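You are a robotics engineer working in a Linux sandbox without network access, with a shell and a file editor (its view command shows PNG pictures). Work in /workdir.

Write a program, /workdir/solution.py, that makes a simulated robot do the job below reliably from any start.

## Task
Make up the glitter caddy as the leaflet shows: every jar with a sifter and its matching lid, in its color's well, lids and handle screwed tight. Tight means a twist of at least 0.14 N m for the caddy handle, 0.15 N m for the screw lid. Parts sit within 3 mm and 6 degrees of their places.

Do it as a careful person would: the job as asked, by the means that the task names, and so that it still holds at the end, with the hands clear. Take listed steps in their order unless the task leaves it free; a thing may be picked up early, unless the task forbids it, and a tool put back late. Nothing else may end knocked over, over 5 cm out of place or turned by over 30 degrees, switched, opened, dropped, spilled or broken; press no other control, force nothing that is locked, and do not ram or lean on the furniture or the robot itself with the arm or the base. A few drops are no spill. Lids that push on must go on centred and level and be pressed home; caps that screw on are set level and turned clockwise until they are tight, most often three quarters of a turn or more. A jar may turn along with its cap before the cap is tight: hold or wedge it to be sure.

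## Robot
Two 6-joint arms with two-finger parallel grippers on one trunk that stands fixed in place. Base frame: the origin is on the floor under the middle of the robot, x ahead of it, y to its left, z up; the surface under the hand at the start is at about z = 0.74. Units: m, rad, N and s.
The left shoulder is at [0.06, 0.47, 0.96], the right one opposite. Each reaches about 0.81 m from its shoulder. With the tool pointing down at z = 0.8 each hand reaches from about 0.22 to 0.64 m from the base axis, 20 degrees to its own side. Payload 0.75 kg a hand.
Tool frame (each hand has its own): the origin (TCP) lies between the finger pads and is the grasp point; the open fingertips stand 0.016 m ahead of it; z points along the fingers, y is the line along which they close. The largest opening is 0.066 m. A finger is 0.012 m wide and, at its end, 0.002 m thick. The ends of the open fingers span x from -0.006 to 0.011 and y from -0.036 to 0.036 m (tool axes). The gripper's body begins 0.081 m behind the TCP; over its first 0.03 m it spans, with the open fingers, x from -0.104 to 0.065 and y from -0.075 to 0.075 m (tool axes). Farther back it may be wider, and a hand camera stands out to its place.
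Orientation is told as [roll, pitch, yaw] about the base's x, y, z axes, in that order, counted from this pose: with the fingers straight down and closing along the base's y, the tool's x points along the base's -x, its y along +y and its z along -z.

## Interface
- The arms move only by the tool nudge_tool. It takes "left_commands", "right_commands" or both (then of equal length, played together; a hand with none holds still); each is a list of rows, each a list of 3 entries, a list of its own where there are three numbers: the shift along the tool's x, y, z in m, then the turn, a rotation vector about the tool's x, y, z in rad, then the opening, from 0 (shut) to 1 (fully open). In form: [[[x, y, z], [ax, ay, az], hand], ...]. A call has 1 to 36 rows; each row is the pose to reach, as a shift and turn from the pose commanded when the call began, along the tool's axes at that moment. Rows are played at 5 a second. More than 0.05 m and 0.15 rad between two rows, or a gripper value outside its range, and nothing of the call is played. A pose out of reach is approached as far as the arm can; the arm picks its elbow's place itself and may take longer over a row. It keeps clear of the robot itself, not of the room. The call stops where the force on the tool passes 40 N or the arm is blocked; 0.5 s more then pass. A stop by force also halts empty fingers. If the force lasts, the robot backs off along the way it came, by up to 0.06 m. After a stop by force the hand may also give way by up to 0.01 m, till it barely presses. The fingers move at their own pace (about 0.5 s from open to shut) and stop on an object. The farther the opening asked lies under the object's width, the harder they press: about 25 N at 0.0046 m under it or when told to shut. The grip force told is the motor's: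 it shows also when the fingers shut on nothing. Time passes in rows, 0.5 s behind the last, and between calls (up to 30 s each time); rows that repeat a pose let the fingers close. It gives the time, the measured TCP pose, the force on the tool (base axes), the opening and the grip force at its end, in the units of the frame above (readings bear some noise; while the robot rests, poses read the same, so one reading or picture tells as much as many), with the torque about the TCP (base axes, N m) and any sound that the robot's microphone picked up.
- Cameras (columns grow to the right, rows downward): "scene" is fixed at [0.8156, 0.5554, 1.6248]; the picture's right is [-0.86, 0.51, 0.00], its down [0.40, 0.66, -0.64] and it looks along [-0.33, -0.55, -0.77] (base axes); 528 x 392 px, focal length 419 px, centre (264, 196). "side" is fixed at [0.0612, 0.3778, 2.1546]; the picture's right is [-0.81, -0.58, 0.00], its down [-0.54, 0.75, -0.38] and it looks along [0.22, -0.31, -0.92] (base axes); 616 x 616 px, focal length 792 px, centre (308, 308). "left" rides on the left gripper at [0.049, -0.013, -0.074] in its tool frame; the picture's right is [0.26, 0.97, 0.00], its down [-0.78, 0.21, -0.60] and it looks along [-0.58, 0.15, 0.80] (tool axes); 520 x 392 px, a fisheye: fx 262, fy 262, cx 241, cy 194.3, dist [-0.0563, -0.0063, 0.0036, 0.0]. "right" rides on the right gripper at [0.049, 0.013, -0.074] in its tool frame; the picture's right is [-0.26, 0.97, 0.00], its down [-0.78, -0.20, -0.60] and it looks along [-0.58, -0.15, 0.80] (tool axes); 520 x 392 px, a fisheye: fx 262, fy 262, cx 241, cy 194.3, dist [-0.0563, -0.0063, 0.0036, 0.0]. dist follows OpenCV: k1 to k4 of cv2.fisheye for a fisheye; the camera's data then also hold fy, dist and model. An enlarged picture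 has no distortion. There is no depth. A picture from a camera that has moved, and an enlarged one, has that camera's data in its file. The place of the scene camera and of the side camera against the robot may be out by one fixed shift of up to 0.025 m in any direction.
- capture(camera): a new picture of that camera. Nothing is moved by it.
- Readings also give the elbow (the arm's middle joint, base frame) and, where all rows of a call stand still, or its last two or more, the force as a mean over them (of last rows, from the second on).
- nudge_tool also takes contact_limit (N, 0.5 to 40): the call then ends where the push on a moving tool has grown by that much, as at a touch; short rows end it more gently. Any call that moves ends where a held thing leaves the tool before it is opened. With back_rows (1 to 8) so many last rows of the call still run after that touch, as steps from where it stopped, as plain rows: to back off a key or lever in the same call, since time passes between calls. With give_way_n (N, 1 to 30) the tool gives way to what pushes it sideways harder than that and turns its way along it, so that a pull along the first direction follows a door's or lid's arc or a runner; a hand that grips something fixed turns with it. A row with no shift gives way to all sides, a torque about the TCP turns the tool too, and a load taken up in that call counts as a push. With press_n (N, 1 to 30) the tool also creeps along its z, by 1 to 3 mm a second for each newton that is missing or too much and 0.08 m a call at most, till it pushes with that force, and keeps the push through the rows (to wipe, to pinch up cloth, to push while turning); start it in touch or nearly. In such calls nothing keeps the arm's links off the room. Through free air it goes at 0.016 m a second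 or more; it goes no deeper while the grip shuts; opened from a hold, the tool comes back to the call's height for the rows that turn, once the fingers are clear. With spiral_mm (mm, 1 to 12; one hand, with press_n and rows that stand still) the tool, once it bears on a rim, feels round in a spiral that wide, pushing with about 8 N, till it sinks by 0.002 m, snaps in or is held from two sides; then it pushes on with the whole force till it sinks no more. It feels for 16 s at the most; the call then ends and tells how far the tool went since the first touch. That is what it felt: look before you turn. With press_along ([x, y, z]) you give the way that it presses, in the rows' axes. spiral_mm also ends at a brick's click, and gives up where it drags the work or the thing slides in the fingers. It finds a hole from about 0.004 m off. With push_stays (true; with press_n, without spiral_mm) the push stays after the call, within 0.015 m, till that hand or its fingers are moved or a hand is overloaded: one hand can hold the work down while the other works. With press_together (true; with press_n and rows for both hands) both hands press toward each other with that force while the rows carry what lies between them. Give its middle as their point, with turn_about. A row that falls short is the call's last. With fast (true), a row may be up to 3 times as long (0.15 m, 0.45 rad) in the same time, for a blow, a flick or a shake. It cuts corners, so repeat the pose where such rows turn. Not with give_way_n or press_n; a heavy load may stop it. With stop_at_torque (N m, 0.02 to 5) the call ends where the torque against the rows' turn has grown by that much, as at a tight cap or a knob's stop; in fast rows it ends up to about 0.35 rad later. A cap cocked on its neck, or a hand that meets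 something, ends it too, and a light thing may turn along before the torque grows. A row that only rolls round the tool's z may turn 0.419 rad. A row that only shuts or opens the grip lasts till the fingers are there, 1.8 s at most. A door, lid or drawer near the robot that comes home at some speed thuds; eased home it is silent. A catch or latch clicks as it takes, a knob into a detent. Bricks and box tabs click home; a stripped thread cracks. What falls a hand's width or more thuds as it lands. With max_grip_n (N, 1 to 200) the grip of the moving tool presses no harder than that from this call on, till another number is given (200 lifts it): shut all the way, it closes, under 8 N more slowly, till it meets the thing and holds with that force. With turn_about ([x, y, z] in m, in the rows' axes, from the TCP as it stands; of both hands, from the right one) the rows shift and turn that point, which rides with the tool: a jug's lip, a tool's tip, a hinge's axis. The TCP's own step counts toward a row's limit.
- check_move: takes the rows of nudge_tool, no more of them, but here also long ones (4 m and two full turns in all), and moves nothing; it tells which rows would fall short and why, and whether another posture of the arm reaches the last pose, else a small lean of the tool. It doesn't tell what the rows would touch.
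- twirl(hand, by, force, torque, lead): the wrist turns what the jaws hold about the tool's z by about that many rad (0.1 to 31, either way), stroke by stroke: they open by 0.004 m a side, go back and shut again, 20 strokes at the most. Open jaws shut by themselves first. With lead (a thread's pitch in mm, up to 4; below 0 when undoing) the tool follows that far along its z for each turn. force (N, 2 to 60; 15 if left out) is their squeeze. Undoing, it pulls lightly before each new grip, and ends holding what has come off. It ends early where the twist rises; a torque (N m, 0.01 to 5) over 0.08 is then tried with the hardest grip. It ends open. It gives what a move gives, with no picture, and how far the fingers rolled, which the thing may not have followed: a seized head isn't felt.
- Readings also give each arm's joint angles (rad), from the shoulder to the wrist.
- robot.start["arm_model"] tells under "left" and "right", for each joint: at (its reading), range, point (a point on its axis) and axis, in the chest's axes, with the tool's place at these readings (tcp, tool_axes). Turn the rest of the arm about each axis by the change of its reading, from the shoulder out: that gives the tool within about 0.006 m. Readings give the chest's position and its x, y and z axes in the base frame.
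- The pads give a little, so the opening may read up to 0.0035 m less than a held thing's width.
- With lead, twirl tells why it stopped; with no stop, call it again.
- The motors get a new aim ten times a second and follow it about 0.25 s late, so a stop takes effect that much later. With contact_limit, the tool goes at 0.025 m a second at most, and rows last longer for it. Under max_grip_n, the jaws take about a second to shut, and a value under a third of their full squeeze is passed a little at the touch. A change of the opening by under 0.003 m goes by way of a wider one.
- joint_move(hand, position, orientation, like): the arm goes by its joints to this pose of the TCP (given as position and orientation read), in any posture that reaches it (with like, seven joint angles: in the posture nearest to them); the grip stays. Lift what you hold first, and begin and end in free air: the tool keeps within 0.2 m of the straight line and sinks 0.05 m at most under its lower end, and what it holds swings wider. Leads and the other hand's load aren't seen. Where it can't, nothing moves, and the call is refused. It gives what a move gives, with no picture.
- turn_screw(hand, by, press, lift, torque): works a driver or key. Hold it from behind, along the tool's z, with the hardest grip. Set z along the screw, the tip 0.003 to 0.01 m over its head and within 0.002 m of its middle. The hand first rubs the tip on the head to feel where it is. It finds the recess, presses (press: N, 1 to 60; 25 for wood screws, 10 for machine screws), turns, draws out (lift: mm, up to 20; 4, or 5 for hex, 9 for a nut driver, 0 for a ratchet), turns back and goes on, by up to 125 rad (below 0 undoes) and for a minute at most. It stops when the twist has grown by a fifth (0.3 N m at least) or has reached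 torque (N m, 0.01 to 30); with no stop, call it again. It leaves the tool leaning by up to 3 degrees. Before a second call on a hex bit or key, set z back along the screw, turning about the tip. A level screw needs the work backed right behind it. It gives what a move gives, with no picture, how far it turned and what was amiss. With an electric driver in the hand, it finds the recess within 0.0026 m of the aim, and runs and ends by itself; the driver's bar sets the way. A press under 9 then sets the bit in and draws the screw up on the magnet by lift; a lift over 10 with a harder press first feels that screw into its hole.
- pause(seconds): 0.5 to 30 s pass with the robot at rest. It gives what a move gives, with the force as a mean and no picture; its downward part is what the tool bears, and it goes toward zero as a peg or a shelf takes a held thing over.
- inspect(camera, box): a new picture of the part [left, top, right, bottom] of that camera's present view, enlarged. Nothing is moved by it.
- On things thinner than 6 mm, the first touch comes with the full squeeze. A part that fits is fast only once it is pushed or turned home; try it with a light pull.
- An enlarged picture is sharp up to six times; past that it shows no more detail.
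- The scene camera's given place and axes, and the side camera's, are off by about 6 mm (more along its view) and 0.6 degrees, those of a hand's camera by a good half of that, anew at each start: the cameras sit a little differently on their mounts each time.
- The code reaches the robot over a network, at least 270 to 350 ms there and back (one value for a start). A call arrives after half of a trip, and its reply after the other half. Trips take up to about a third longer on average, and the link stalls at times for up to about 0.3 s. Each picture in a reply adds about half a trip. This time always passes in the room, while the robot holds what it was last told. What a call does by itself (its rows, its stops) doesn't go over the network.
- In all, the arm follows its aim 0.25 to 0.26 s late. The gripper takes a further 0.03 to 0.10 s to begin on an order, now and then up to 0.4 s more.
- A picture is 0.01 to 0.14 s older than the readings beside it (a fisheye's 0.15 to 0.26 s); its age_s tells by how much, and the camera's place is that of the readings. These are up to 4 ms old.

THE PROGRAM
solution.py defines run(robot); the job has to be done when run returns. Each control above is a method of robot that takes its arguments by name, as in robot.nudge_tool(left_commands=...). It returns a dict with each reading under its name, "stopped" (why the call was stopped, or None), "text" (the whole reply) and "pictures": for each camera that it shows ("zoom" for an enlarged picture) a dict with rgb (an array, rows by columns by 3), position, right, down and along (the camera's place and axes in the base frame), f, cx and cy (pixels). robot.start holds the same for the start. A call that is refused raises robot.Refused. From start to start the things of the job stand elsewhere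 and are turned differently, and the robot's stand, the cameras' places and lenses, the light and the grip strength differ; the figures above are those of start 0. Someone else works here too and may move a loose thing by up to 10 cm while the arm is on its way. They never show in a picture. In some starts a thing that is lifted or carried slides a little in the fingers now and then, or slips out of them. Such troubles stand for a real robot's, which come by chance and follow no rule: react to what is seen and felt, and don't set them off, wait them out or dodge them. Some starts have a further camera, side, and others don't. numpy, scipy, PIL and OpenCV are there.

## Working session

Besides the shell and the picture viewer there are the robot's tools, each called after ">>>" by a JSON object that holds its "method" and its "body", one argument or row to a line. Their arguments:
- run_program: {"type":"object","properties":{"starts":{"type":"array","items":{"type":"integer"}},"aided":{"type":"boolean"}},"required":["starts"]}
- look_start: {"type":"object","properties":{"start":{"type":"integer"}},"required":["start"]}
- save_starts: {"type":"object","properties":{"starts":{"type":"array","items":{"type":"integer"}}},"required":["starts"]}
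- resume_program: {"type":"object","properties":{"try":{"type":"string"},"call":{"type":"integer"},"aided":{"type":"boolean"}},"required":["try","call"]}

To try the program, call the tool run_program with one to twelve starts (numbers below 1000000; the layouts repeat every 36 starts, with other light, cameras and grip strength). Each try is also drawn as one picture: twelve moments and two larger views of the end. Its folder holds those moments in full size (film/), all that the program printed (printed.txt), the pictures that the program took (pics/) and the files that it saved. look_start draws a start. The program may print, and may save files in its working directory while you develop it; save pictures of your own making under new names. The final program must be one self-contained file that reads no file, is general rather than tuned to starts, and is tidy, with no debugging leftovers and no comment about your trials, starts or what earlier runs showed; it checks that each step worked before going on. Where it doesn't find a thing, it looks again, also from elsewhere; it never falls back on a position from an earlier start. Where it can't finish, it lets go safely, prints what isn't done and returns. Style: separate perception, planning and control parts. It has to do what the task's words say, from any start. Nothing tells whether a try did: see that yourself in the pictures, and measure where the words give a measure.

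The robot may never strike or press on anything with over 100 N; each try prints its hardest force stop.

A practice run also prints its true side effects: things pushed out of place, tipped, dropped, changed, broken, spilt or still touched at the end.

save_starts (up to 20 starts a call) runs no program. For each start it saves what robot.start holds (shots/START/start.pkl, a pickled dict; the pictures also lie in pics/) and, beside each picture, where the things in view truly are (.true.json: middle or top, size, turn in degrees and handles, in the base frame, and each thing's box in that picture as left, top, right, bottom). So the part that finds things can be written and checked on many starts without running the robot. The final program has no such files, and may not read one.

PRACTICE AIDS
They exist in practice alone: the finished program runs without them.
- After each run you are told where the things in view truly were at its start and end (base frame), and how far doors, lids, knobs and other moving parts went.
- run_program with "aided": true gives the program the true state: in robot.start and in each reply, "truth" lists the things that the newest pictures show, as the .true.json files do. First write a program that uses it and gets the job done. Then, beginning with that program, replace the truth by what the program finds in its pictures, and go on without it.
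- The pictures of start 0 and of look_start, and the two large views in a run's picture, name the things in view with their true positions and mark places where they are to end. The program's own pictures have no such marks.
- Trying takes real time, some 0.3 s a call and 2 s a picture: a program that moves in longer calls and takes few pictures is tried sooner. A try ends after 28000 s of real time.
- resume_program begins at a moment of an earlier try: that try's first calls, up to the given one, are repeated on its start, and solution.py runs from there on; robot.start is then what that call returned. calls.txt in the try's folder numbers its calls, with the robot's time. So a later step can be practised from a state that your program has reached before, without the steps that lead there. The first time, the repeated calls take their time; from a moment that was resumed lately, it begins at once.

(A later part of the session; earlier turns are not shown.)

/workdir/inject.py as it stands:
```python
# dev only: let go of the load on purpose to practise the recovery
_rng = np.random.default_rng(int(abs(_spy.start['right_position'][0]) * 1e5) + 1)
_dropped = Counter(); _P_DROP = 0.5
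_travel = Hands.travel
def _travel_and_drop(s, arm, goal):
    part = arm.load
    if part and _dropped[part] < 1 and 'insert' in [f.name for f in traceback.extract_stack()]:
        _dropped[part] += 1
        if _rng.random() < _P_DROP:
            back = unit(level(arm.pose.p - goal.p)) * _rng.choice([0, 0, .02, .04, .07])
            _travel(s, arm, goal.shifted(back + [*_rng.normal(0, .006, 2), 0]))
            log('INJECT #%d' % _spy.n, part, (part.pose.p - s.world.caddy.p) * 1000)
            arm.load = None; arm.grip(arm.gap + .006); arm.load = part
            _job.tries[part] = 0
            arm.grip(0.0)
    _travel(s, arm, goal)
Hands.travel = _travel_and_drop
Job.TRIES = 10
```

```bash
cd /workdir && cat src/00_head.py src/20_parts.py src/22_gripper.py src/32_fit.py src/37_caddy.py; for s in 9 10; do echo "== $s"; grep "SETBACK\|INJECT\|STEP\|ROUND" runs/043_start$s/log.txt | cut -c1-140; done
```

```text
"""Makes up the glitter caddy: jars, sifters, lids and handle, in the leaflet's order."""

import copy
import itertools
import math
from collections import Counter
from contextlib import suppress
from dataclasses import dataclass
from functools import cache, cached_property

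import cv2
import numpy as np
from scipy import ndimage
from scipy.linalg import block_diag
from scipy.optimize import least_squares
from scipy.spatial import cKDTree
from scipy.spatial.transform import Rotation

# ======================================================================
# The parts
# ======================================================================

COLOURS = ("pink", "gold", "green", "blue", "purple")  # anticlockwise round the caddy

WELL_CIRCLE, WELL_RADIUS, WELL_DEPTH = 0.062, 0.024, 0.016
RING_RADIUS, RING_HEIGHT = 0.0315, 0.0005
CADDY_HEIGHT = 0.022
CADDY_RADIUS = 0.100


def well_centre(colour):
    """Middle of a well's mouth in the caddy's frame, whose origin is at the stud's root."""
    return WELL_CIRCLE * heading(2 * math.pi * COLOURS.index(colour) / 5)


class Shape:
    """A solid of revolution about z with its origin at half height, given in millimetres.

    body is its outer profile, paint that of what shows its colour and marks are further
    visible circles, all as (radius, height over the foot). Most of its colour is seen at
    the height bulk, the pads take it at the height grip, and in its place its middle
    stands at the height seat over the origin of what carries it."""

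    def __init__(self, name, body, paint=None, marks=(), bulk=0, grip=0, seat=0):
        self.name = name
        self.length = body[-1][1] / 1000
        self.body, self.paint, self.marks = (np.reshape(profile, (-1, 2)) / 1000 - [0, self.length / 2]
                                             for profile in (body, paint or body, marks))
        self.radius = self.body[:, 0].max()
        self.bulk, self.grip = bulk / 1000 - self.length / 2, grip / 1000 - self.length / 2
        self.seat = seat / 1000

    def depth(self, axis):
        """How far its lowest point lies under its middle."""
        return float(np.max(self.body @ [norm(axis[:2]), -axis[2]]))

    def penetration(self, points):
        """How far the deepest of some points, given in its own frame, lies inside it."""
        radii, heights = np.linalg.norm(points[:, :2], axis=1), points[:, 2]
        return float(np.max(np.minimum(np.interp(heights, *self.body.T[::-1]) - radii, self.length / 2 - np.abs(heights))))

    @cache
    def skin(self, spacing, ends=True):
        """Points all over its surface, with or without its two flat ends."""
        profile = np.r_[[[0, -self.length / 2]], self.body, [[0, self.length / 2]]] if ends else self.body
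        section = np.concatenate([np.linspace(a, b, 2 + int(norm(b - a) / spacing))[1:] for a, b in zip(profile, profile[1:])])
        return np.concatenate([radius * circle(1 + int(2 * math.pi * radius / spacing)) + height * UP for radius, height in section])


JAR = Shape("jar", [(22.5, 0), (22.5, 41), (18, 44), (18, 56)],
            paint=[(20.8, 2.7), (20.8, 40.5), (15.8, 44.2), (15.8, 47.1)],
            marks=[(22.2, 0), (22.5, 20), (22.5, 36), (18.6, 44.6), (15.9, 56)], bulk=24, grip=31, seat=12)
SIFTER = Shape("sifter", [(14.5, 0), (14.5, 5.5), (18, 5.6), (18, 15.4)], marks=[(1.6, 15.7)], bulk=13, grip=14.5, seat=30)
LID = Shape("lid", [(23, 0), (23, 22)], paint=[(22.6, 0), (22.6, 21.5)], bulk=16, grip=13, seat=29)
HANDLE = Shape("handle", [(10, 0), (10, 11), (6.8, 27), (6.8, 79.5), (16.7, 91.5), (16.7, 104), (8, 112)],
               bulk=98, grip=98, seat=56)
STUD = Shape("stud", [(4, 0), (4, 12)], grip=11.5)
PETAL = Shape("petal", [(38, 0), (38, 22)])


@dataclass(eq=False)
class Part:
    shape: Shape
    paint: str
    well: str = None  # the colour of the well that it belongs to
    pose: Pose = None  # None while it has to be looked for
    placed: bool = False
    done: bool = False
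    last_spot: np.ndarray = None

    def __str__(self):
        return f"{self.shape.name} for the {self.well} well" if self.well else self.shape.name

    @property
    def spot(self):
        return self.pose @ (UP * self.shape.bulk)

    @property
    def ends(self):
        return self.pose @ np.outer([-0.5, 0.5], UP * self.shape.length)

    @property
    def cloud(self):
        return self.pose @ self.shape.skin(0.002)

    @property
    def whereabouts(self):
        return self.spot if self.pose else self.last_spot

    def lose(self):
        self.last_spot, self.pose, self.placed, self.done = self.spot, None, False, False

    def edges(self, eye):
        return shape_edges(self.shape, self.paint, eye)


# ======================================================================
# The gripper
# ======================================================================

FULL_GAP = 0.066
PAD = np.array([0.0, 0.0, 0.009])  # where the pads' ends bear, in the tool's frame


def finger_skins(gap):
    """Points on each of the two fingers, in the tool's frame."""
    z = np.array([16.5, 10, 3, -5, -14, -24, -38, -55])
    back, front, thickness = (np.interp(-z, [-16.5, 38, 55], sizes) for sizes in ([-5, -22, -26], [7, 24, 27], [2.5, 22, 22]))
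    return np.array([np.concatenate([np.c_[x, side * (gap * 500 + depth * thickness), z]
                                     for x in (back, (back + front) / 2, front) for depth in (0, 1)]) for side in (-1, 1)]) / 1000


@cache
def gripper_points(gap):
    """Points on the gripper's skin, with a margin round its body."""
    rail = itertools.product((-25, 0, 25), range(-80, 81, 16), (-74, -105))
    camera = itertools.product((40, 70), (-25, 0, 25), (-64, -90))
    housing = itertools.product((-115, -95, -75, -55, -35), (-36, -12, 12, 36), (-99, -150))
    wrist = itertools.product((-35, 35), (-35, 0, 35), (-150, -195, -240))
    return np.concatenate([*finger_skins(gap), np.array([*rail, *camera, *housing, *wrist]) / 1000])


# ======================================================================
# Perception: fitting the outline of a known shape to pictures
# ======================================================================

SPACING = 0.0015  # between the points of an edge
BLEED = 0.0003  # light and shade make a silhouette look this much larger or smaller


@dataclass
class Edge:
    """A run of points on a model's edge, each with the way out across it; paint is what ends there, if anything."""
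    points: np.ndarray
    across: np.ndarray
    paint: str = None

    def clear_of(self, eye, shape, pose):
        """The part of this edge that a shape at this pose doesn't hide."""
        local = pose.inverse()
        keep = ~hidden_and_backed(shape, local @ eye, local @ self.points, 0.0005)[0]
        return Edge(self.points[keep], self.across[keep], self.paint)


def hidden_and_backed(shape, eye, points, margin):
    """Whether the shape lies before each point, and whether it lies behind it."""
    heights = np.r_[shape.paint[:, 1], np.arange(shape.paint[0, 1], shape.paint[-1, 1], 0.004)]
    sight = points - eye
    shares = (heights - eye[2]) / np.where(np.abs(sight[:, 2:]) < 1e-6, 1e-6, sight[:, 2:])
    radii = np.hypot(eye[0] + shares * sight[:, :1], eye[1] + shares * sight[:, 1:2])
    through = radii < np.interp(heights, *shape.paint.T[::-1]) + margin
    return np.any(through & (shares < 1), axis=1), np.any(through & (shares >= 1), axis=1)


def ways_across(points, tangents, outward, eye):
    """Square to an edge and to the line of sight; the shorter, the more the edge is foreshortened."""
    across = np.cross(tangents, unit(points - eye))
    return across * np.where(np.sum(across * outward, axis=1, keepdims=True) < 0, -1, 1)


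def ring_edges(eye):
    """The outer edges of the caddy's five painted rings."""
    radial = circle(64)
    rings = {colour: well_centre(colour) + RING_RADIUS * radial + RING_HEIGHT * UP for colour in COLOURS}
    return [Edge(ring, unit(ways_across(ring, np.cross(UP, radial), radial, eye)), colour) for colour, ring in rings.items()]


def shape_edges(shape, paint, eye):
    """The silhouette, creases and marks of a shape as seen from a point in its own frame."""
    faces = np.r_[[[0.0, -1.0]], unit(np.diff(shape.paint, axis=0))[:, ::-1] * [1, -1], [[0.0, 1.0]]]
    runs = []  # rows of point, tangent, outward direction and whether the surface turns away there

    def ring(radius, height):
        radial = circle(max(32, int(2 * math.pi * radius / SPACING)))
        return radial, radius * radial + height * UP, radial[:, [1, 0, 2]] * [-1, 1, 0]

    for k, (radius, height) in enumerate(shape.paint):
        radial, points, tangents = ring(radius, height)
        normals = faces[k:k + 2, :1, None] * radial + faces[k:k + 2, 1:, None] * UP
        facing = (np.sum(normals * (eye - points), axis=2) > 0).sum(axis=0)
        keep = (facing == 1) | ((facing == 2) & (faces[k] @ faces[k + 1] < 0.6))
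        runs.append(np.c_[points, tangents, normals.sum(axis=0), facing == 1][keep])
    for low, high, (out, up) in zip(shape.paint, shape.paint[1:], faces[1:]):
        cosine = (low[0] - up / out * (eye[2] - low[1])) / max(norm(eye[:2]), 1e-6)
        section = np.linspace(low, high, int(norm(high - low) / SPACING) + 2)[1:-1]
        for side in (-1, 1) if abs(cosine) < 1 else ():
            plane = np.array([heading(bearing(eye) + side * math.acos(cosine)), UP])
            runs.append(np.c_[section @ plane, np.tile(np.r_[unit(high - low) @ plane, [out, up] @ plane, 1], (len(section), 1))])
    for radius, height in shape.marks:
        radial, points, tangents = ring(radius, height)
        runs.append(np.c_[points, tangents, radial, np.zeros(len(points))])

    table = np.concatenate(runs)
    points, across = table[:, :3], ways_across(*np.hsplit(table[:, :9], 3), eye)
    hidden, backed = hidden_and_backed(shape, eye, points, -0.0002)
    seen, rim = ~hidden, (table[:, 9] > 0) & ~backed
    rank = np.where(rim, -1, np.repeat(np.arange(len(runs)), [len(run) for run in runs]))
    pairs = cKDTree(unit(points - eye) * norm(eye)).query_pairs(0.6 * SPACING, output_type="ndarray")
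    first, second = np.r_[pairs, pairs[:, ::-1]].T
    seen[second[seen[first] & (rank[first] < rank[second])]] = False  # edges that coincide count once
    seen &= np.diff(np.floor(np.cumsum(np.linalg.norm(across, axis=1))), prepend=0) > 0
    return [Edge(points[chosen], unit(across[chosen]), name) for chosen, name in ((seen & rim, paint), (seen & ~rim, None))]


def edges_in(views, edges_from, pose):
    return [(view, edge) for view in views for edge in edges_from(pose.inverse() @ view.pose.p) if len(edge.points) > 3]


def contrast(change):
    """The size of a change of levels, in which colour counts for more than brightness."""
    return np.sqrt(np.square(change @ np.float32(np.eye(3) - 0.7 / 3)) @ np.ones(3, np.float32))


def borne_out(drop):
    """What an edge is worth, by how much of its paint ends at it."""
    return 0.4 + 0.6 * np.clip(drop / 0.07, 0, 1)


def likeness(view, edge, turns, shifts, gap):
    """For many poses at once: how much more than by chance the picture changes across an edge."""
    sides = np.concatenate([edge.points - gap * edge.across, edge.points + gap * edge.across])
    pixels = view.project(sides @ turns.transpose(0, 2, 1) + shifts[:, None])
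    inner, outer = np.split(view.sample(view.levels, pixels), 2, axis=1)
    change = contrast(cv2.blur(inner - outer, (7, 1)))
    response = change / (change + 0.08)
    if edge.paint:
        response *= borne_out(cv2.blur(paint_strength(edge.paint, inner) - paint_strength(edge.paint, outer), (3, 1)))
    seen = view.shows_clearly(pixels[:, len(edge.points):])
    return np.sum((response - 0.3) * seen, axis=1) * (1.0 if edge.paint else 0.6)


def search(views, edges_from, start, steps, gap, count):
    """The likeliest few of the poses that the steps (shifts and turns in base axes) lead to, with their scores."""
    turns, shifts = Rotation.from_rotvec(steps[:, 3:]).as_matrix() @ start.R, start.p + steps[:, :3]
    scores, found = np.zeros(len(steps)), []
    for view, edge in edges_in(views, edges_from, start):
        for chunk in np.array_split(np.arange(len(steps)), 1 + len(steps) // 200) if edge.paint or gap < SPACING else ():
            scores[chunk] += likeness(view, edge, turns[chunk], shifts[chunk], gap)
    while len(found) < count and np.isfinite(scores.max()):
        best = scores.argmax()
        found.append((scores[best], Pose(turns[best], shifts[best])))
        scores[np.linalg.norm((steps - steps[best]) * [1, 1, 1, 0.02, 0.02, 0.02], axis=1) < 3.5 * gap] = -np.inf
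    return found


def lattice(*axes):
    """All sums of multiples of steps, from (step, least multiple, greatest multiple)."""
    multiples = itertools.product(*(range(least, greatest + 1) for _, least, greatest in axes))
    return np.array(list(multiples)) @ np.array([step for step, _, _ in axes])


def around(across, height=0.0, stride=0.002, yaw=0.0):
    """Steps that cover shifts, and turns about the vertical, of up to these sizes."""
    strides = stride * np.array([1, 1, 1, 1, 1, 20])
    counts = np.rint(np.array([across, across, height, 0, 0, yaw]) / strides).astype(int)
    return lattice(*((step, -count, count) for step, count in zip(np.diag(strides), counts)))


class Evidence:
    """For each point of an edge: how much a picture looks like it at each distance across it."""

    STEPS, SPARE = 20, 12

    def __init__(self, view, edge, pose, reach):
        points, across = pose @ edge.points, edge.across @ pose.R.T
        pixels, stride = view.project(points), reach / self.STEPS
        offsets = np.arange(-self.STEPS - self.SPARE, self.STEPS + self.SPARE + 1)[:, None]
        levels = view.sample(view.levels, pixels[:, None] + offsets * (view.project(points + stride * across) - pixels)[:, None])

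        blur = max(0.8, 1 / (stride * view.scale(pose.p)))
        change = 2.5 * blur * contrast(np.gradient(cv2.GaussianBlur(levels, (0, 0), sigmaX=blur, sigmaY=1.5), axis=1))
        response = change / (ndimage.maximum_filter1d(change, 1 + 2 * int(3 * blur), axis=1) + 0.04)
        if edge.paint:
            width = int(np.clip(0.002 / stride, 2, self.SPARE))
            drop = ndimage.correlate1d(paint_strength(edge.paint, levels), np.r_[np.ones(width), 0, -np.ones(width)] / width, axis=1)
            response *= borne_out(drop)
        else:
            response = np.maximum(response - response.mean(axis=1, keepdims=True), 0)
        self.response = response[:, self.SPARE:-self.SPARE]
        self.levers = np.c_[across, np.cross(points - pose.p, across), np.full(len(points), bool(edge.paint))]
        self.painted = np.full(len(points), bool(edge.paint))
        self.seen = view.shows(pixels, 3) & view.shows_clearly(view.project(points + 0.002 * across))


@dataclass
class Fit:
    pose: Pose
    support: float  # how well its visible edges lie on those of the pictures, 0 to about 1
    visible: float  # how many whole silhouettes the pictures show of it
    length: float = 0.0  # of these silhouettes

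    @property
    def worth(self):
        return (self.support - 0.2) * math.sqrt(self.length)


def fit_edges(views, edges_from, start, spread, reaches):
    """Moves a pose till its model's edges lie on those of the pictures.

    The rows of spread are the shifts and turns (base axes) by which the pose may be off."""
    spread = block_diag(spread, BLEED)
    pose, moved = start, np.zeros(len(spread))
    offsets = np.linspace(-1, 1, 2 * Evidence.STEPS + 1, dtype=np.float32)
    for reach in reaches:
        found = [Evidence(view, edge, pose, reach) for view, edge in edges_in(views, edges_from, pose)]
        if sum(np.sum(item.seen & item.painted) for item in found) < 15:
            return Fit(pose, 0.0, 0.0)
        levers, response, painted, seen = (np.concatenate([getattr(item, key) for item in found])
                                           for key in ("levers", "response", "painted", "seen"))
        visible = len(views) * seen[painted].mean()
        gains, response, painted = levers[seen] @ spread.T / reach, response[seen], painted[seen]
        step = np.zeros(len(spread))
        for width in (0.45, 0.45, 0.3, 0.3, 0.2, 0.2, 0.15, 0.15):
            misses = offsets - np.float32(gains @ step)[:, None]
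            near = response * np.exp(-0.5 * np.minimum((misses / np.float32(width)) ** 2, 50))
            pulls = near * response**2
            weighted = gains.T * near.max(axis=1) ** 2 * 30 / (painted.sum() * width**2)
            step = step + np.linalg.solve(weighted @ gains + np.eye(len(step)),
                                          weighted @ (np.sum(pulls * misses, axis=1) / (pulls.sum(axis=1) + 1e-6)) - moved - step)
        moved = moved + step
        pose = Pose(rotation(moved @ spread[:, 3:6]) @ start.R, start.p + moved @ spread[:, :3])
    return Fit(pose, float(np.sum(near.max(axis=1) - 0.17 * ~painted) / painted.sum()), visible, SPACING * painted.sum())


def freedom(across, height, tilt=0.0, yaw=0.0):
    sizes = np.array([across, across, height, tilt, tilt, yaw])
    return np.diag(sizes)[sizes > 0]


def find_caddy(view):
    """Looks for the five rings anywhere on the table."""
    grid = Grid.POINTS + UP * (MAT_TOP + CADDY_HEIGHT)
    pixels, disc = view.project(grid), np.float32(Grid.disc(0.029))
    levels = view.sample(view.levels, pixels)
    maps = [np.sqrt(np.abs(cv2.filter2D(np.minimum(paint_strength(colour, levels), 0.2) * view.shows(pixels), -1, disc)))
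            for colour in COLOURS]
    options = []
    for yaw in np.radians(np.arange(0, 360, 5)):
        turn = rotation(UP * yaw)
        total = sum(np.roll(paint, np.rint(-(turn @ well_centre(colour))[:2] / Grid.CELL).astype(int), (0, 1))
                    for colour, paint in zip(COLOURS, maps)) * (grid[..., 0] < 0.72)
        options.append((total.max(), Pose(turn, grid[np.unravel_index(total.argmax(), total.shape)])))
    rough = max(options, key=lambda option: option[0])[1]
    return fit_edges([view], ring_edges, rough, freedom(0.02, 0.02, 0.15, 0.15), (0.016, 0.012, 0.008, 0.005, 0.003, 0.002))


== 9
STEP #0 get_bearings first look
STEP #50 find first look
STEP #50 _fetch_caddy caddy
STEP #85 transfer jar for the purple well
STEP #112 transfer jar for the pink well
STEP #134 transfer jar for the blue well
STEP #163 transfer jar for the gold well
ROUND gold jar [438.  447.3 770.5] ax[ 1.1 16.7] TRUE d[-1.1  0.7  2.5] tilt 16 yaw 27.0
INJECT #178 jar for the gold well [15.9 88.3 81.5]
SETBACK #180 the jar for the gold well slipped out of the fingers sup 0.69 vis 0.69
STEP #180 _recover jar for the gold well
ROUND gold jar [397.1  11.  798.8] ax[0. 0.] TRUE d[ 0.6  0.2 -0.8] tilt 0 yaw -78.0
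STEP #190 transfer jar for the gold well
ROUND gold jar [397.3  10.8 796.8] ax[0. 0.] TRUE d[0.5 0.4 1.2] tilt 0 yaw -78.0
STEP #216 transfer jar for the green well
STEP #240 transfer sifter for the purple well
STEP #257 transfer sifter for the pink well
STEP #274 transfer sifter for the blue well
ROUND white sifter [ 270.8 -217.2  747.9] ax[0. 0.] TRUE d[0.9 1.  1.1] tilt 4 yaw 44.0
INJECT #289 sifter for the blue well [-77.6 -83.5  69.1]
SETBACK #291 the sifter for the blue well slipped out of the fingers sup 0.72 vis 0.66
STEP #291 _recover sifter for the blue well
ROUND white sifter [ 298.7 -168.3  755.5] ax[0. 0.] TRUE d[0.1 1.  0.5] tilt 0 yaw 48.0
STEP #301 transfer sifter for the blue well
STEP #325 transfer sifter for the gold well
INJECT #335 sifter for the gold well [32.6 46.1 69.7]
SETBACK #337 the sifter for the gold well slipped out of the fingers sup 0.81 vis 0.69
STEP #337 _recover sifter for the gold well
ROUND white sifter [424.8 -41.6 787.3] ax[ 8.8 -4.8  0.3] TRUE d[0.7 0.7 0.7] tilt 90 yaw 59.0
STEP #347 transfer sifter for the gold well
ROUND white sifter [424.4 -41.8 787.7] ax[ 8.5 -5.3  0.2] TRUE d[1.1 0.9 0.3] tilt 90 yaw 59.0
SETBACK #377 the sifter for the gold well isn't where it was sup 0.00 vis 0.00
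STEP #377 _recover sifter for the gold well
ROUND white sifter [316.7  81.  766.1] ax[-8.4 -5.4 -0.1] TRUE d[ 0.4  0.6 -0.1] tilt 90 yaw -58.0
STEP #385 transfer sifter for the gold well
ROUND white sifter [316.2  81.1 765.6] ax[-8.5 -5.3  0. ] TRUE d[0.9 0.5 0.4] tilt 90 yaw -58.0
STEP #407 transfer sifter for the gold well
ROUND white sifter [ 316.7 -235.7  765.6] ax[-6.6  7.5 -0. ] TRUE d[-0.1  1.3  0.4] tilt 90 yaw -138.0
STEP #430 transfer sifter for the gold well
ROUND white sifter [ 318.2 -237.2  765.7] ax[-6.8  7.4 -0.1] TRUE d[0.3 0.8 0.3] tilt 90 yaw -137.0
STEP #452 transfer sifter for the gold well
ROUND white sifter [ 318.5 -236.1  765.5] ax[-6.7  7.4 -0.1] TRUE d[0.1 0.7 0.5] tilt 90 yaw -137.0
STEP #475 transfer sifter for the gold well
ROUND white sifter [ 319.3 -235.8  765.7] ax[-6.9  7.3 -0.1] TRUE d[0.3 0.4 0.3] tilt 90 yaw -136.0
STEP #497 transfer sifter for the gold well
ROUND white sifter [ 319.7 -237.7  765.3] ax[-6.8  7.4 -0.1] TRUE d[-0.2  1.3  0.7] tilt 90 yaw -137.0
STEP #520 transfer sifter for the gold well
ROUND white sifter [ 317.9 -240.5  765.5] ax[-6.6  7.5 -0.1] TRUE d[0.7 1.1 0.5] tilt 90 yaw -138.0
STEP #542 transfer sifter for the gold well
SETBACK #542 too many tries with the sifter for the gold well sup 0.70 vis 0.66
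== 10
STEP #0 get_bearings first look
STEP #50 find first look
STEP #50 _fetch_caddy caddy
ROUND white sifter [289.1 -44.1 755.4] ax[0. 0.] TRUE d[0.2 0.7 0.6] tilt 0 yaw -3.0
STEP #91 transfer jar for the purple well
STEP #115 transfer jar for the pink well
STEP #134 transfer jar for the blue well
STEP #158 transfer jar for the gold well
ROUND gold jar [287.8  81.2 775.9] ax[0. 0.] TRUE d[-0.4  1.4  0.1] tilt 0 yaw -48.0
INJECT #174 jar for the gold well [-16.7  90.   79.6]
SETBACK #176 the jar for the gold well slipped out of the fingers sup 0.64 vis 0.61
STEP #176 _recover jar for the gold well
STEP #186 transfer jar for the gold well
SETBACK #189 the jar for the gold well isn't where it was sup -0.35 vis 1.00
STEP #189 _recover jar for the gold well
ROUND white sifter [ 325.6 -273.5  756.7] ax[0.6 0.4] TRUE d[ 0.4  0.6 -0.7] tilt 0 yaw -33.0
STEP #195 transfer jar for the gold well
ROUND gold jar None 
SETBACK #202 the jar for the gold well isn't where it was sup -0.35 vis 1.00
STEP #202 _recover jar for the gold well
ROUND gold jar None 
STEP #208 transfer jar for the gold well
ROUND gold jar [322.1  47.3 770.4] ax[-7.1  7.1  0. ] TRUE d[-0.1  0.8 -0.4] tilt 90 yaw -135.0
STEP #254 transfer jar for the gold well
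STEP #275 transfer jar for the green well
ROUND green jar [270.  275.2 771.9] ax[-13.4  -0.7] TRUE d[0.3 0.4 0.1] tilt 15 yaw -171.0
INJECT #292 jar for the green well [-49.5  52.6  80.8]
SETBACK #294 the jar for the green well slipped out of the fingers sup 0.72 vis 0.63
STEP #294 _recover jar for the green well
ROUND green jar [318.2 -20.4 799.2] ax[0. 0.] TRUE d[ 0.1  0.5 -1.2] tilt 1 yaw 173.0
STEP #304 transfer jar for the green well
ROUND green jar [318.1 -20.  798.6] ax[0. 0.] TRUE d[ 0.3  0.2 -0.6] tilt 1 yaw 173.0
STEP #330 transfer sifter for the purple well
STEP #346 transfer sifter for the pink well
STEP #368 transfer sifter for the blue well
INJECT #380 sifter for the blue well [-50.2 -65.   68.9]
SETBACK #382 the sifter for the blue well slipped out of the fingers sup 0.90 vis 0.59
STEP #382 _recover sifter for the blue well
ROUND white sifter [ 334.9 -227.7  752.7] ax[0. 0.] TRUE d[0.4 0.7 3.3] tilt 180 yaw 41.0
STEP #392 transfer sifter for the blue well
SETBACK #411 the sifter for the blue well isn't where it was sup 0.65 vis 1.00
STEP #411 _recover sifter for the blue well
ROUND white sifter [ 316.5 -107.3  813. ] ax[0. 0.] TRUE d[0.  0.4 5. ] tilt 180 yaw 55.0
STEP #419 transfer sifter for the blue well
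ROUND white sifter [ 316.9 -107.3  812.6] ax[0. 0.] TRUE d[-0.4  0.4  5.4] tilt 180 yaw 55.0
STEP #425 transfer sifter for the gold well
STEP #444 transfer sifter for the green well
ROUND white sifter [284.  370.1 753.1] ax[-36.    0.5] TRUE d[-0.8  0.4  0.9] tilt 35 yaw 60.0
STEP #465 transfer sifter for the green well
INJECT #476 sifter for the green well [-41.8  42.3  70.4]
SETBACK #478 the sifter for the green well slipped out of the fingers sup 1.01 vis 0.42
STEP #478 _recover sifter for the green well
ROUND white sifter [321.2 -38.1 817.4] ax[-31.7   9.2] TRUE d[-1.   1.2 -1.4] tilt 33 yaw 24.0
STEP #488 transfer sifter for the green well
ROUND white sifter [320.7 -37.9 816.5] ax[-31.7   7.5] TRUE d[-0.5  1.  -0.5] tilt 33 yaw 24.0
STEP #544 transfer lid for the gold well
INJECT #554 lid for the gold well [-13.8  25.6  74.2]
SETBACK #556 the lid for the gold well slipped out of the fingers sup 0.94 vis 0.50
STEP #556 _recover lid for the gold well
ROUND gold lid [383.9 -63.3 788.2] ax[15.4  6.9] TRUE d[-0.  -1.2 -0.2] tilt 159 yaw 129.0
STEP #567 transfer lid for the gold well
ROUND gold lid [383.9 -64.4 788.1] ax[18.8  8.7] TRUE d[ 0.1 -0.1 -0.1] tilt 159 yaw 129.0
STEP #595 transfer lid for the gold well
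SETBACK #625 the lid for the gold well sits badly in the fingers sup 0.76 vis 0.62
STEP #625 _recover lid for the gold well
ROUND gold lid [ 504.5 -180.   760.5] ax[-0.2  0.1] TRUE d[ 0.3  1.3 -1.5] tilt 180 yaw 48.0
STEP #643 transfer lid for the gold well
SETBACK #702 the lid for the gold well didn't go in sup 0.82 vis 0.63
STEP #702 _recover lid for the gold well
ROUND gold lid [ 503.9 -179.7  759.5] ax[-0.2  0.1] TRUE d[-0.1  1.  -0.5] tilt 180 yaw -163.0
STEP #720 transfer lid for the gold well
SETBACK #776 the lid for the gold well didn't go in sup 0.84 vis 0.68
STEP #776 _recover lid for the gold well
ROUND gold lid [ 504.2 -176.8  760.4] ax[-0.4  0. ] TRUE d[-0.4  1.1 -1.4] tilt 180 yaw -13.0
STEP #794 transfer lid for the gold well
SETBACK #849 the lid for the gold well didn't go in sup 0.84 vis 0.66
STEP #849 _recover lid for the gold well
ROUND gold lid [ 501.3 -179.4  759.7] ax[-0.4  0.1] TRUE d[ 0.5  0.7 -0.7] tilt 180 yaw 137.0
STEP #867 transfer lid for the gold well
SETBACK #867 too many tries with the lid for the gold well sup 0.84 vis 1.00
```

```bash
cd /workdir && cat tools/pick.py tools/ev.py tools/pl.py tools/refind.py tools/spy.py; ls runs/043_start27/pics | awk -F_ '$1>=611 && $1<=632' | grep png; ls runs/043_start10/pics | awk -F_ '$1>=382 && $1<=425' | grep png
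```

```text
exec(open('/workdir/tools/ev.py').read())
E=events(sys.argv[1]);size=int(sys.argv[2]);ims=[]
for n in map(int,sys.argv[3:]):
    e=min(E,key=lambda e:abs(e['n']-n));v,W=state(e);im=(255*(bgr(v,size/520)/255)**.75).astype(np.uint8);cv2.putText(im,'%d %s'%(e['n'],e['who'][-1]),(2,12),0,.45,(0,255,255));ims.append(im)
mont(ims,'view/a.png',min(len(ims),1530//size))
exec(open('/workdir/tools/data.py').read())
def P_(r): return None if r is None else Pose(*r)
def events(run):
    d=glob.glob('/workdir/runs/'+run)[0];E=pickle.load(open(d+'/events.pkl','rb'))
    fs=sorted([f for f in glob.glob(d+'/pics/*_zoom.png')],key=lambda f:int(os.path.basename(f).split('_')[0]))
    byn={int(os.path.basename(f).split('_')[0]):f for f in fs}
    if len(fs)==len(E):
        for e,f in zip(E,fs): e['file']=f
    else: print('pictures',len(fs),'events',len(E))
    return E
def state(e):
    v=view_(load(e['file']),P_(e['cam']),e['cast']);v.fingers=P_(e['tool'])@finger_skins(e['gap']);W=World();W.caddy=P_(e['caddy'])
    for p,(r,pl,w) in zip(W.parts,e['parts']): p.pose,p.placed,p.well=P_(r),pl,w
    return v,W
exec(open('/workdir/tools/ev.py').read())
np.set_printoptions(precision=2,suppress=True,linewidth=200)
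def planner_at(run,n):
    d=glob.glob('/workdir/runs/'+run)[0];E=events(run);e=[e for e in E if e['n']<=n][-1];v,W=state(e)
    maps=sorted(glob.glob(d+'/map*.pkl'),key=lambda f:int(os.path.basename(f)[3:-4]));M=pickle.load(open([f for f in maps if int(os.path.basename(f)[3:-4])<=n][-1],'rb'))
    W.clutter=np.float64(M['clutter']);m=Mat.__new__(Mat);m.margin=np.float64(M['margin']);m.openness=np.float64(M['openness']);m.corner=Grid.POINTS[m.margin>0].min(0);m.ground=np.where(m.margin>0,MAT_TOP,TABLE_TOP);W.mat=m
    st=pickle.load(open('/workdir/shots/0/start.pkl','rb'))
    ch={s:Chain(st['arm_model'][s],np.round(st['chest position'],3)) for s in SIDES}
    for c in ch.values(): c.wall=m.corner[1]-TABLE_BORDER
    return W,Planner(W,ch),e
exec(open('/workdir/tools/pl.py').read())
import sys
for a in sys.argv[1:]:
    run,n=a.split('#');n=int(n);W,P,e=planner_at(run,n);E=[e for e in events(run) if e['n']>=n][:3];V=[state(e)[0] for e in E]
    M=[p for p in W.parts if not p.pose]
    for p in M: p.last_spot=W.seat(p).p
    W.find_parts(V)
    for p in M: print(a,p,p.pose and ((p.pose.p-W.seat(p).p)*1000,p.pose.z,W.sits(p)))


# ---------------- development wrapper (not part of the solution) ----------------
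import builtins, pickle, time, traceback
np.set_printoptions(precision=1, suppress=True, linewidth=200)
_log = open('log.txt', 'w'); _events = []; _moves = []
def log(*a): builtins.print(*a, file=_log, flush=True)
def _ps(P): return 'None' if P is None else '%s ax%s' % (np.round(P.p * 1000, 1), np.round(np.degrees(np.arcsin(np.clip(P.z[:2], -1, 1))), 1) if abs(P.z[2]) > .8 else np.round(P.z * 10, 1))
class Spy:
    def __init__(s, robot): s.rb = robot; s.start = robot.start; s.Refused = robot.Refused; s.truth = robot.start.get('truth'); s.n = 0; s.t = 0
    def __getattr__(s, name):
        def f(**k):
            s.n += 1
            try: r = getattr(s.rb, name)(**k)
            except s.Refused as e: log(' #%d REFUSED' % s.n, name, e); raise
            if r.get('truth'): s.truth = r['truth']
            h = k.get('hand') or ('left' if 'left_commands' in k else 'right' if 'right_commands' in k else None)
            o = {a[:5]: round(b, 2) for a, b in k.items() if a not in ('left_commands', 'right_commands', 'position', 'orientation', 'like', 'hand', 'camera', 'box')}
            if h and h + '_position' in r:
                s.t = r['time_s']
                ex = [l[:150] for l in r['text'].split('\n') if not l.startswith(('left_', 'right_', 'chest', 'time_s', 'left joints', 'right joints', 'stopped', 'stops so far'))]
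                a = _job.hands.arms[h]; m = a.chain.inverse(Pose(Rotation.from_euler('xyz', r[h + '_orientation']).as_matrix() @ TOOL_DOWN, r[h + '_position']))
                _moves.append((s.n, h, name, len(k.get(h + '_commands', [])), a.motors, a.command, m, bool(o), a.load and a.load.shape.name, [f.name for f in traceback.extract_stack() if f.name != 'g'][-7:-3]))
                log('  #%d' % s.n, name[:5], h[0], len(k.get(h + '_commands', [])), o or '', 't%.0f' % r['time_s'], np.round(a.chain.forward(m + a.eye.offsets).p * 1000, 1), 'q6 %.2f' % m[5], 'F', np.round(r[h + '_wrist_force']).astype(int), 'Tz %.2f' % r[h + '_ft_torque'][2], 'gap %.1f/%.0f' % (r[h + '_finger_gap'] * 1000, r[h + '_finger_force']), (r['stopped'] or '')[:130], ex or '')
            return r
        return f
def _true(shape, p):
    if not _spy.truth or p is None: return ''
    c = [t for t in _spy.truth if shape in t['name']]
    if not c: return ''
    t = min(c, key=lambda t: norm(_G[0] @ np.array(t['centre']) - p))
    if shape == 'lid' and norm(_G[0] @ np.array(t['centre']) - p) > .04: return ''
    return 'TRUE d%s tilt %s yaw %s' % (np.round((_G[0] @ np.array(t['centre']) - p) * 1000, 1), t['tilt'], t['yaw'])
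def _true_caddy():
    b = [t for t in _spy.truth if 'base' in t['name']][0]; R0 = rotation([0, 0, np.radians(b['yaw'] + 90)]); return Pose(R0, np.array(b['centre']) + [0, 0, .005] - .0059 * R0[:, 0])
_G = [Pose()]
def _wrap(owner, name, before=None, after=None):
    f = owner[name] if isinstance(owner, dict) else getattr(owner, name)
    def g(*a, **k):
        if before: before(*a, **k)
        r = f(*a, **k)
        if after: after(r, *a, **k)
        return r
    if isinstance(owner, dict): owner[name] = g
    else: setattr(owner, name, g)
def _raw(P): return None if P is None else (P.R, P.p)
def _zoomed(v, arm, *a):
    W = _job.world
    _events.append(dict(n=_spy.n, who=[f.name for f in traceback.extract_stack() if f.name not in ('g', '_zoomed')][-3:], cam=_raw(v.pose), cast=v.cast, tool=_raw(arm.pose), side=arm.side, motors=v.motors, load=W.parts.index(arm.load) if arm.load else None, hold=_raw(arm.hold), caddy=_raw(W.caddy), parts=[(_raw(p.pose), p.placed, p.well) for p in W.parts], truth=_spy.truth, G=_raw(_G[0]), gap=arm.gap))
    log('  #%d zoom' % _spy.n, _events[-1]['who'][-2:])
def _calibrated(r, eyes, S):
    log('CAL', _ps(r[0]), 'misses', np.array(r[1]) * 1000, *[e.errors * np.r_[[57.3] * 6, [1000] * 3, [57.3] * 3] for e in eyes])
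def _stock(r, s, views):
    W = _job.world
    if _spy.truth:
        A, B = [], []
        for p in W.loose:
            c = [np.array(t['centre']) for t in _spy.truth if p.shape.name in t['name'] and norm(t['centre'] - p.pose.p) < .02]
            if c and p.shape is not HANDLE: A.append(c[0]); B.append(p.pose.p)
        if len(A) > 5:
            A, B = np.array(A), np.array(B); a, b = A - A.mean(0), B - B.mean(0)
            R = rotation(UP * math.atan2(np.sum(np.cross(a, b)[:, 2]), np.sum(a[:, :2] * b[:, :2]))); _G[0] = Pose(R, level(B.mean(0) - R @ A.mean(0)))
    for p in W.parts:
        if not p.placed: log('STOCK', p.paint, p.shape.name, _ps(p.pose), _true(p.shape.name, p.pose and p.pose.p))
    pickle.dump(dict(clutter=np.float16(W.clutter), margin=np.float16(W.mat.margin), openness=np.float16(W.mat.openness)), open('map%d.pkl' % _spy.n, 'wb'))
_last = [None]
def _near(r, *a): _last[0] = r
def _sup(): return 'sup %.2f vis %.2f' % (_last[0].support, _last[0].visible)
_wrap(Arm, 'zoom', after=_zoomed)
_wrap(globals(), 'calibrate', after=_calibrated)
_wrap(globals(), 'fit_near', after=_near)
_wrap(Scout, '_take_stock', after=_stock)
_wrap(Scout, 'look_round', after=lambda r, s, a, p, *k: [log('ROUND', q.paint, q.shape.name, _ps(q.pose), _true(q.shape.name, q.pose and q.pose.p)) for q in s.world.parts if not q.placed and (not q.pose or q.last_spot is not None and norm(q.pose.p - p) < .25)])
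_wrap(Scout, 'spot', after=lambda r, s, a, p: log(' spot', _sup(), _ps(p.pose), _true(p.shape.name, p.pose and p.pose.p)))
_wrap(Scout, 'check_hold', after=lambda r, s, a, *v: log(' hold', _sup(), 'grip pt', np.round(a.hold @ (UP * a.load.shape.grip) * 1000, 1), 'ax', np.degrees([math.atan2(-a.hold.z[0], -a.hold.z[2]), a.hold.z[1]]), _ps(a.load.pose), _true(a.load.shape.name, a.load.pose.p)))
_wrap(World, 'move_caddy', before=lambda w, P: log(' caddy', _sup() if _last[0] else '', 'step', w.caddy.step_to(P)[[0, 1, 2, 5]] * [1e3, 1e3, 1e3, 57.3], 'TRUE d%s' % (P.step_to(_G[0] @ _true_caddy())[[0, 1, 2, 5]] * [1e3, 1e3, 1e3, 57.3]) if _spy.truth else ''))
_wrap(Scout, 'centre', after=lambda r, s, v, p, *w: log(' centre', p.shape.name, _sup(), 'off seat', (p.pose.p - s.world.seat(p).p) * 1000, _true(p.shape.name, p.pose.p)))
_wrap(Scout, 'measure', after=lambda r, s, v, p: log(' measure', p.shape.name, _sup(), _ps(s.world.seat(p).inverse() @ p.pose), _true(p.shape.name, p.pose.p)))
_wrap(Arm, 'line_up', after=lambda r, a, P, way, tol, point=PAD: log(' lined', (a.pose @ point - P @ point) * 1000))
_wrap(Planner, 'transfer', after=lambda T, s, p, *k: T and log('PICK t%.0f' % _spy.t, p.paint, p, _ps(p.pose), T.grasp.side, 'cost %.1f/%.1f slant %.0f gap %.0f' % (T.grasp.cost, T.cost, np.degrees(T.grasp.slant), T.grasp.gap * 1000), 'seat' if T.seats else _ps(T.goal)))
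_wrap(globals(), 'fit_loose', after=lambda r, p, v, *a: log('  # loose', p.paint, p.shape.name, '%.2f vis %.1f' % (r.support, r.visible), _ps(r.pose)))
_wrap(Handler, 'insert', after=lambda r, h, a: log(' inserted', (a.load.pose.p - h.world.seat(a.load).p) * 1000, _true(a.load.shape.name, a.load.pose.p)))
_wrap(Handler, 'drag_caddy', before=lambda h, s: log('DRAG', s * 1000))
_setbacks = []
def _sb(s, *a): Exception.__init__(s, *a); _setbacks.append(a[0]); log('SETBACK #%d' % _spy.n, *a, _sup() if _last[0] else '')
Setback.__init__ = _sb
def _made(r, j, robot):
    global _job; _job = j
_wrap(Job, '__init__', after=_made)
import os, zlib
_big = {}
class _P(pickle.Pickler):
    def persistent_id(s, o):
        if isinstance(o, Spy): return ('robot', '')
        if isinstance(o, Shape): return ('glob', o.name.upper())
        if isinstance(o, type) and globals().get(o.__name__) is o and o.__module__ == Pose.__module__: return ('glob', o.__name__)
        if isinstance(o, np.ndarray) and o.size > 50000:
            key = 'big%08x.npz' % zlib.crc32(o.tobytes())
            if not os.path.exists(key): np.savez_compressed(key, a=o)
            return ('big', key)
class _U(pickle.Unpickler):
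    def persistent_load(s, k): return _spy if k[0] == 'robot' else globals()[k[1]] if k[0] == 'glob' else np.load(s.folder + '/' + k[1])['a']
def _checkpoint(j, subject, step, *a):
    log('STEP #%d' % _spy.n, step.__name__ if step.__name__ != 'g' else '', subject)
    with open('state%d.pkl' % _spy.n, 'wb') as f: _P(f).dump((j, _raw(_G[0])))
_wrap(Job, '_attempt', before=_checkpoint)
_sequence = Planner.sequence
def _kept(s):
    if not hasattr(s, 'kept'): s.kept = _sequence(s)
    return s.kept
Planner.sequence = _kept
_run = run
def run(robot):
    global _spy, _job; _spy = Spy(robot); t = time.process_time()
    if robot.start.get('time_s', 1) > 0 or 'arm_model' not in robot.start:
        folder, n = open('/workdir/resume.txt').read().split()[:2]; folder = '/workdir/runs/' + folder
        u = _U(open('%s/state%s.pkl' % (folder, n), 'rb')); u.folder = folder; _job, G = u.load(); _G[0] = Pose(*G); _spy.n = int(n)
        Job.__init__ = lambda s, robot: setattr(s, '__dict__', _job.__dict__); _job.tries.clear()
    if os.path.exists('/workdir/inject.py'): exec(open('/workdir/inject.py').read(), globals())
    try: _run(_spy)
    except Exception: log(traceback.format_exc()); builtins.print(traceback.format_exc()[-500:])
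    pickle.dump(_events, open('events.pkl', 'wb')); pickle.dump(_moves, open('moves.pkl', 'wb'))
    builtins.print('done %d/16, calls %d, pictures %d, cpu %.0f s, setbacks %d' % (sum(p.done for p in _job.world.parts), _spy.n, len(_events), time.process_time() - t, len(_setbacks)))
612_zoom.png
619_zoom.png
622_zoom.png
629_zoom.png
384_zoom.png
386_zoom.png
392_zoom.png
394_zoom.png
401_zoom.png
403_zoom.png
415_zoom.png
417_zoom.png
```

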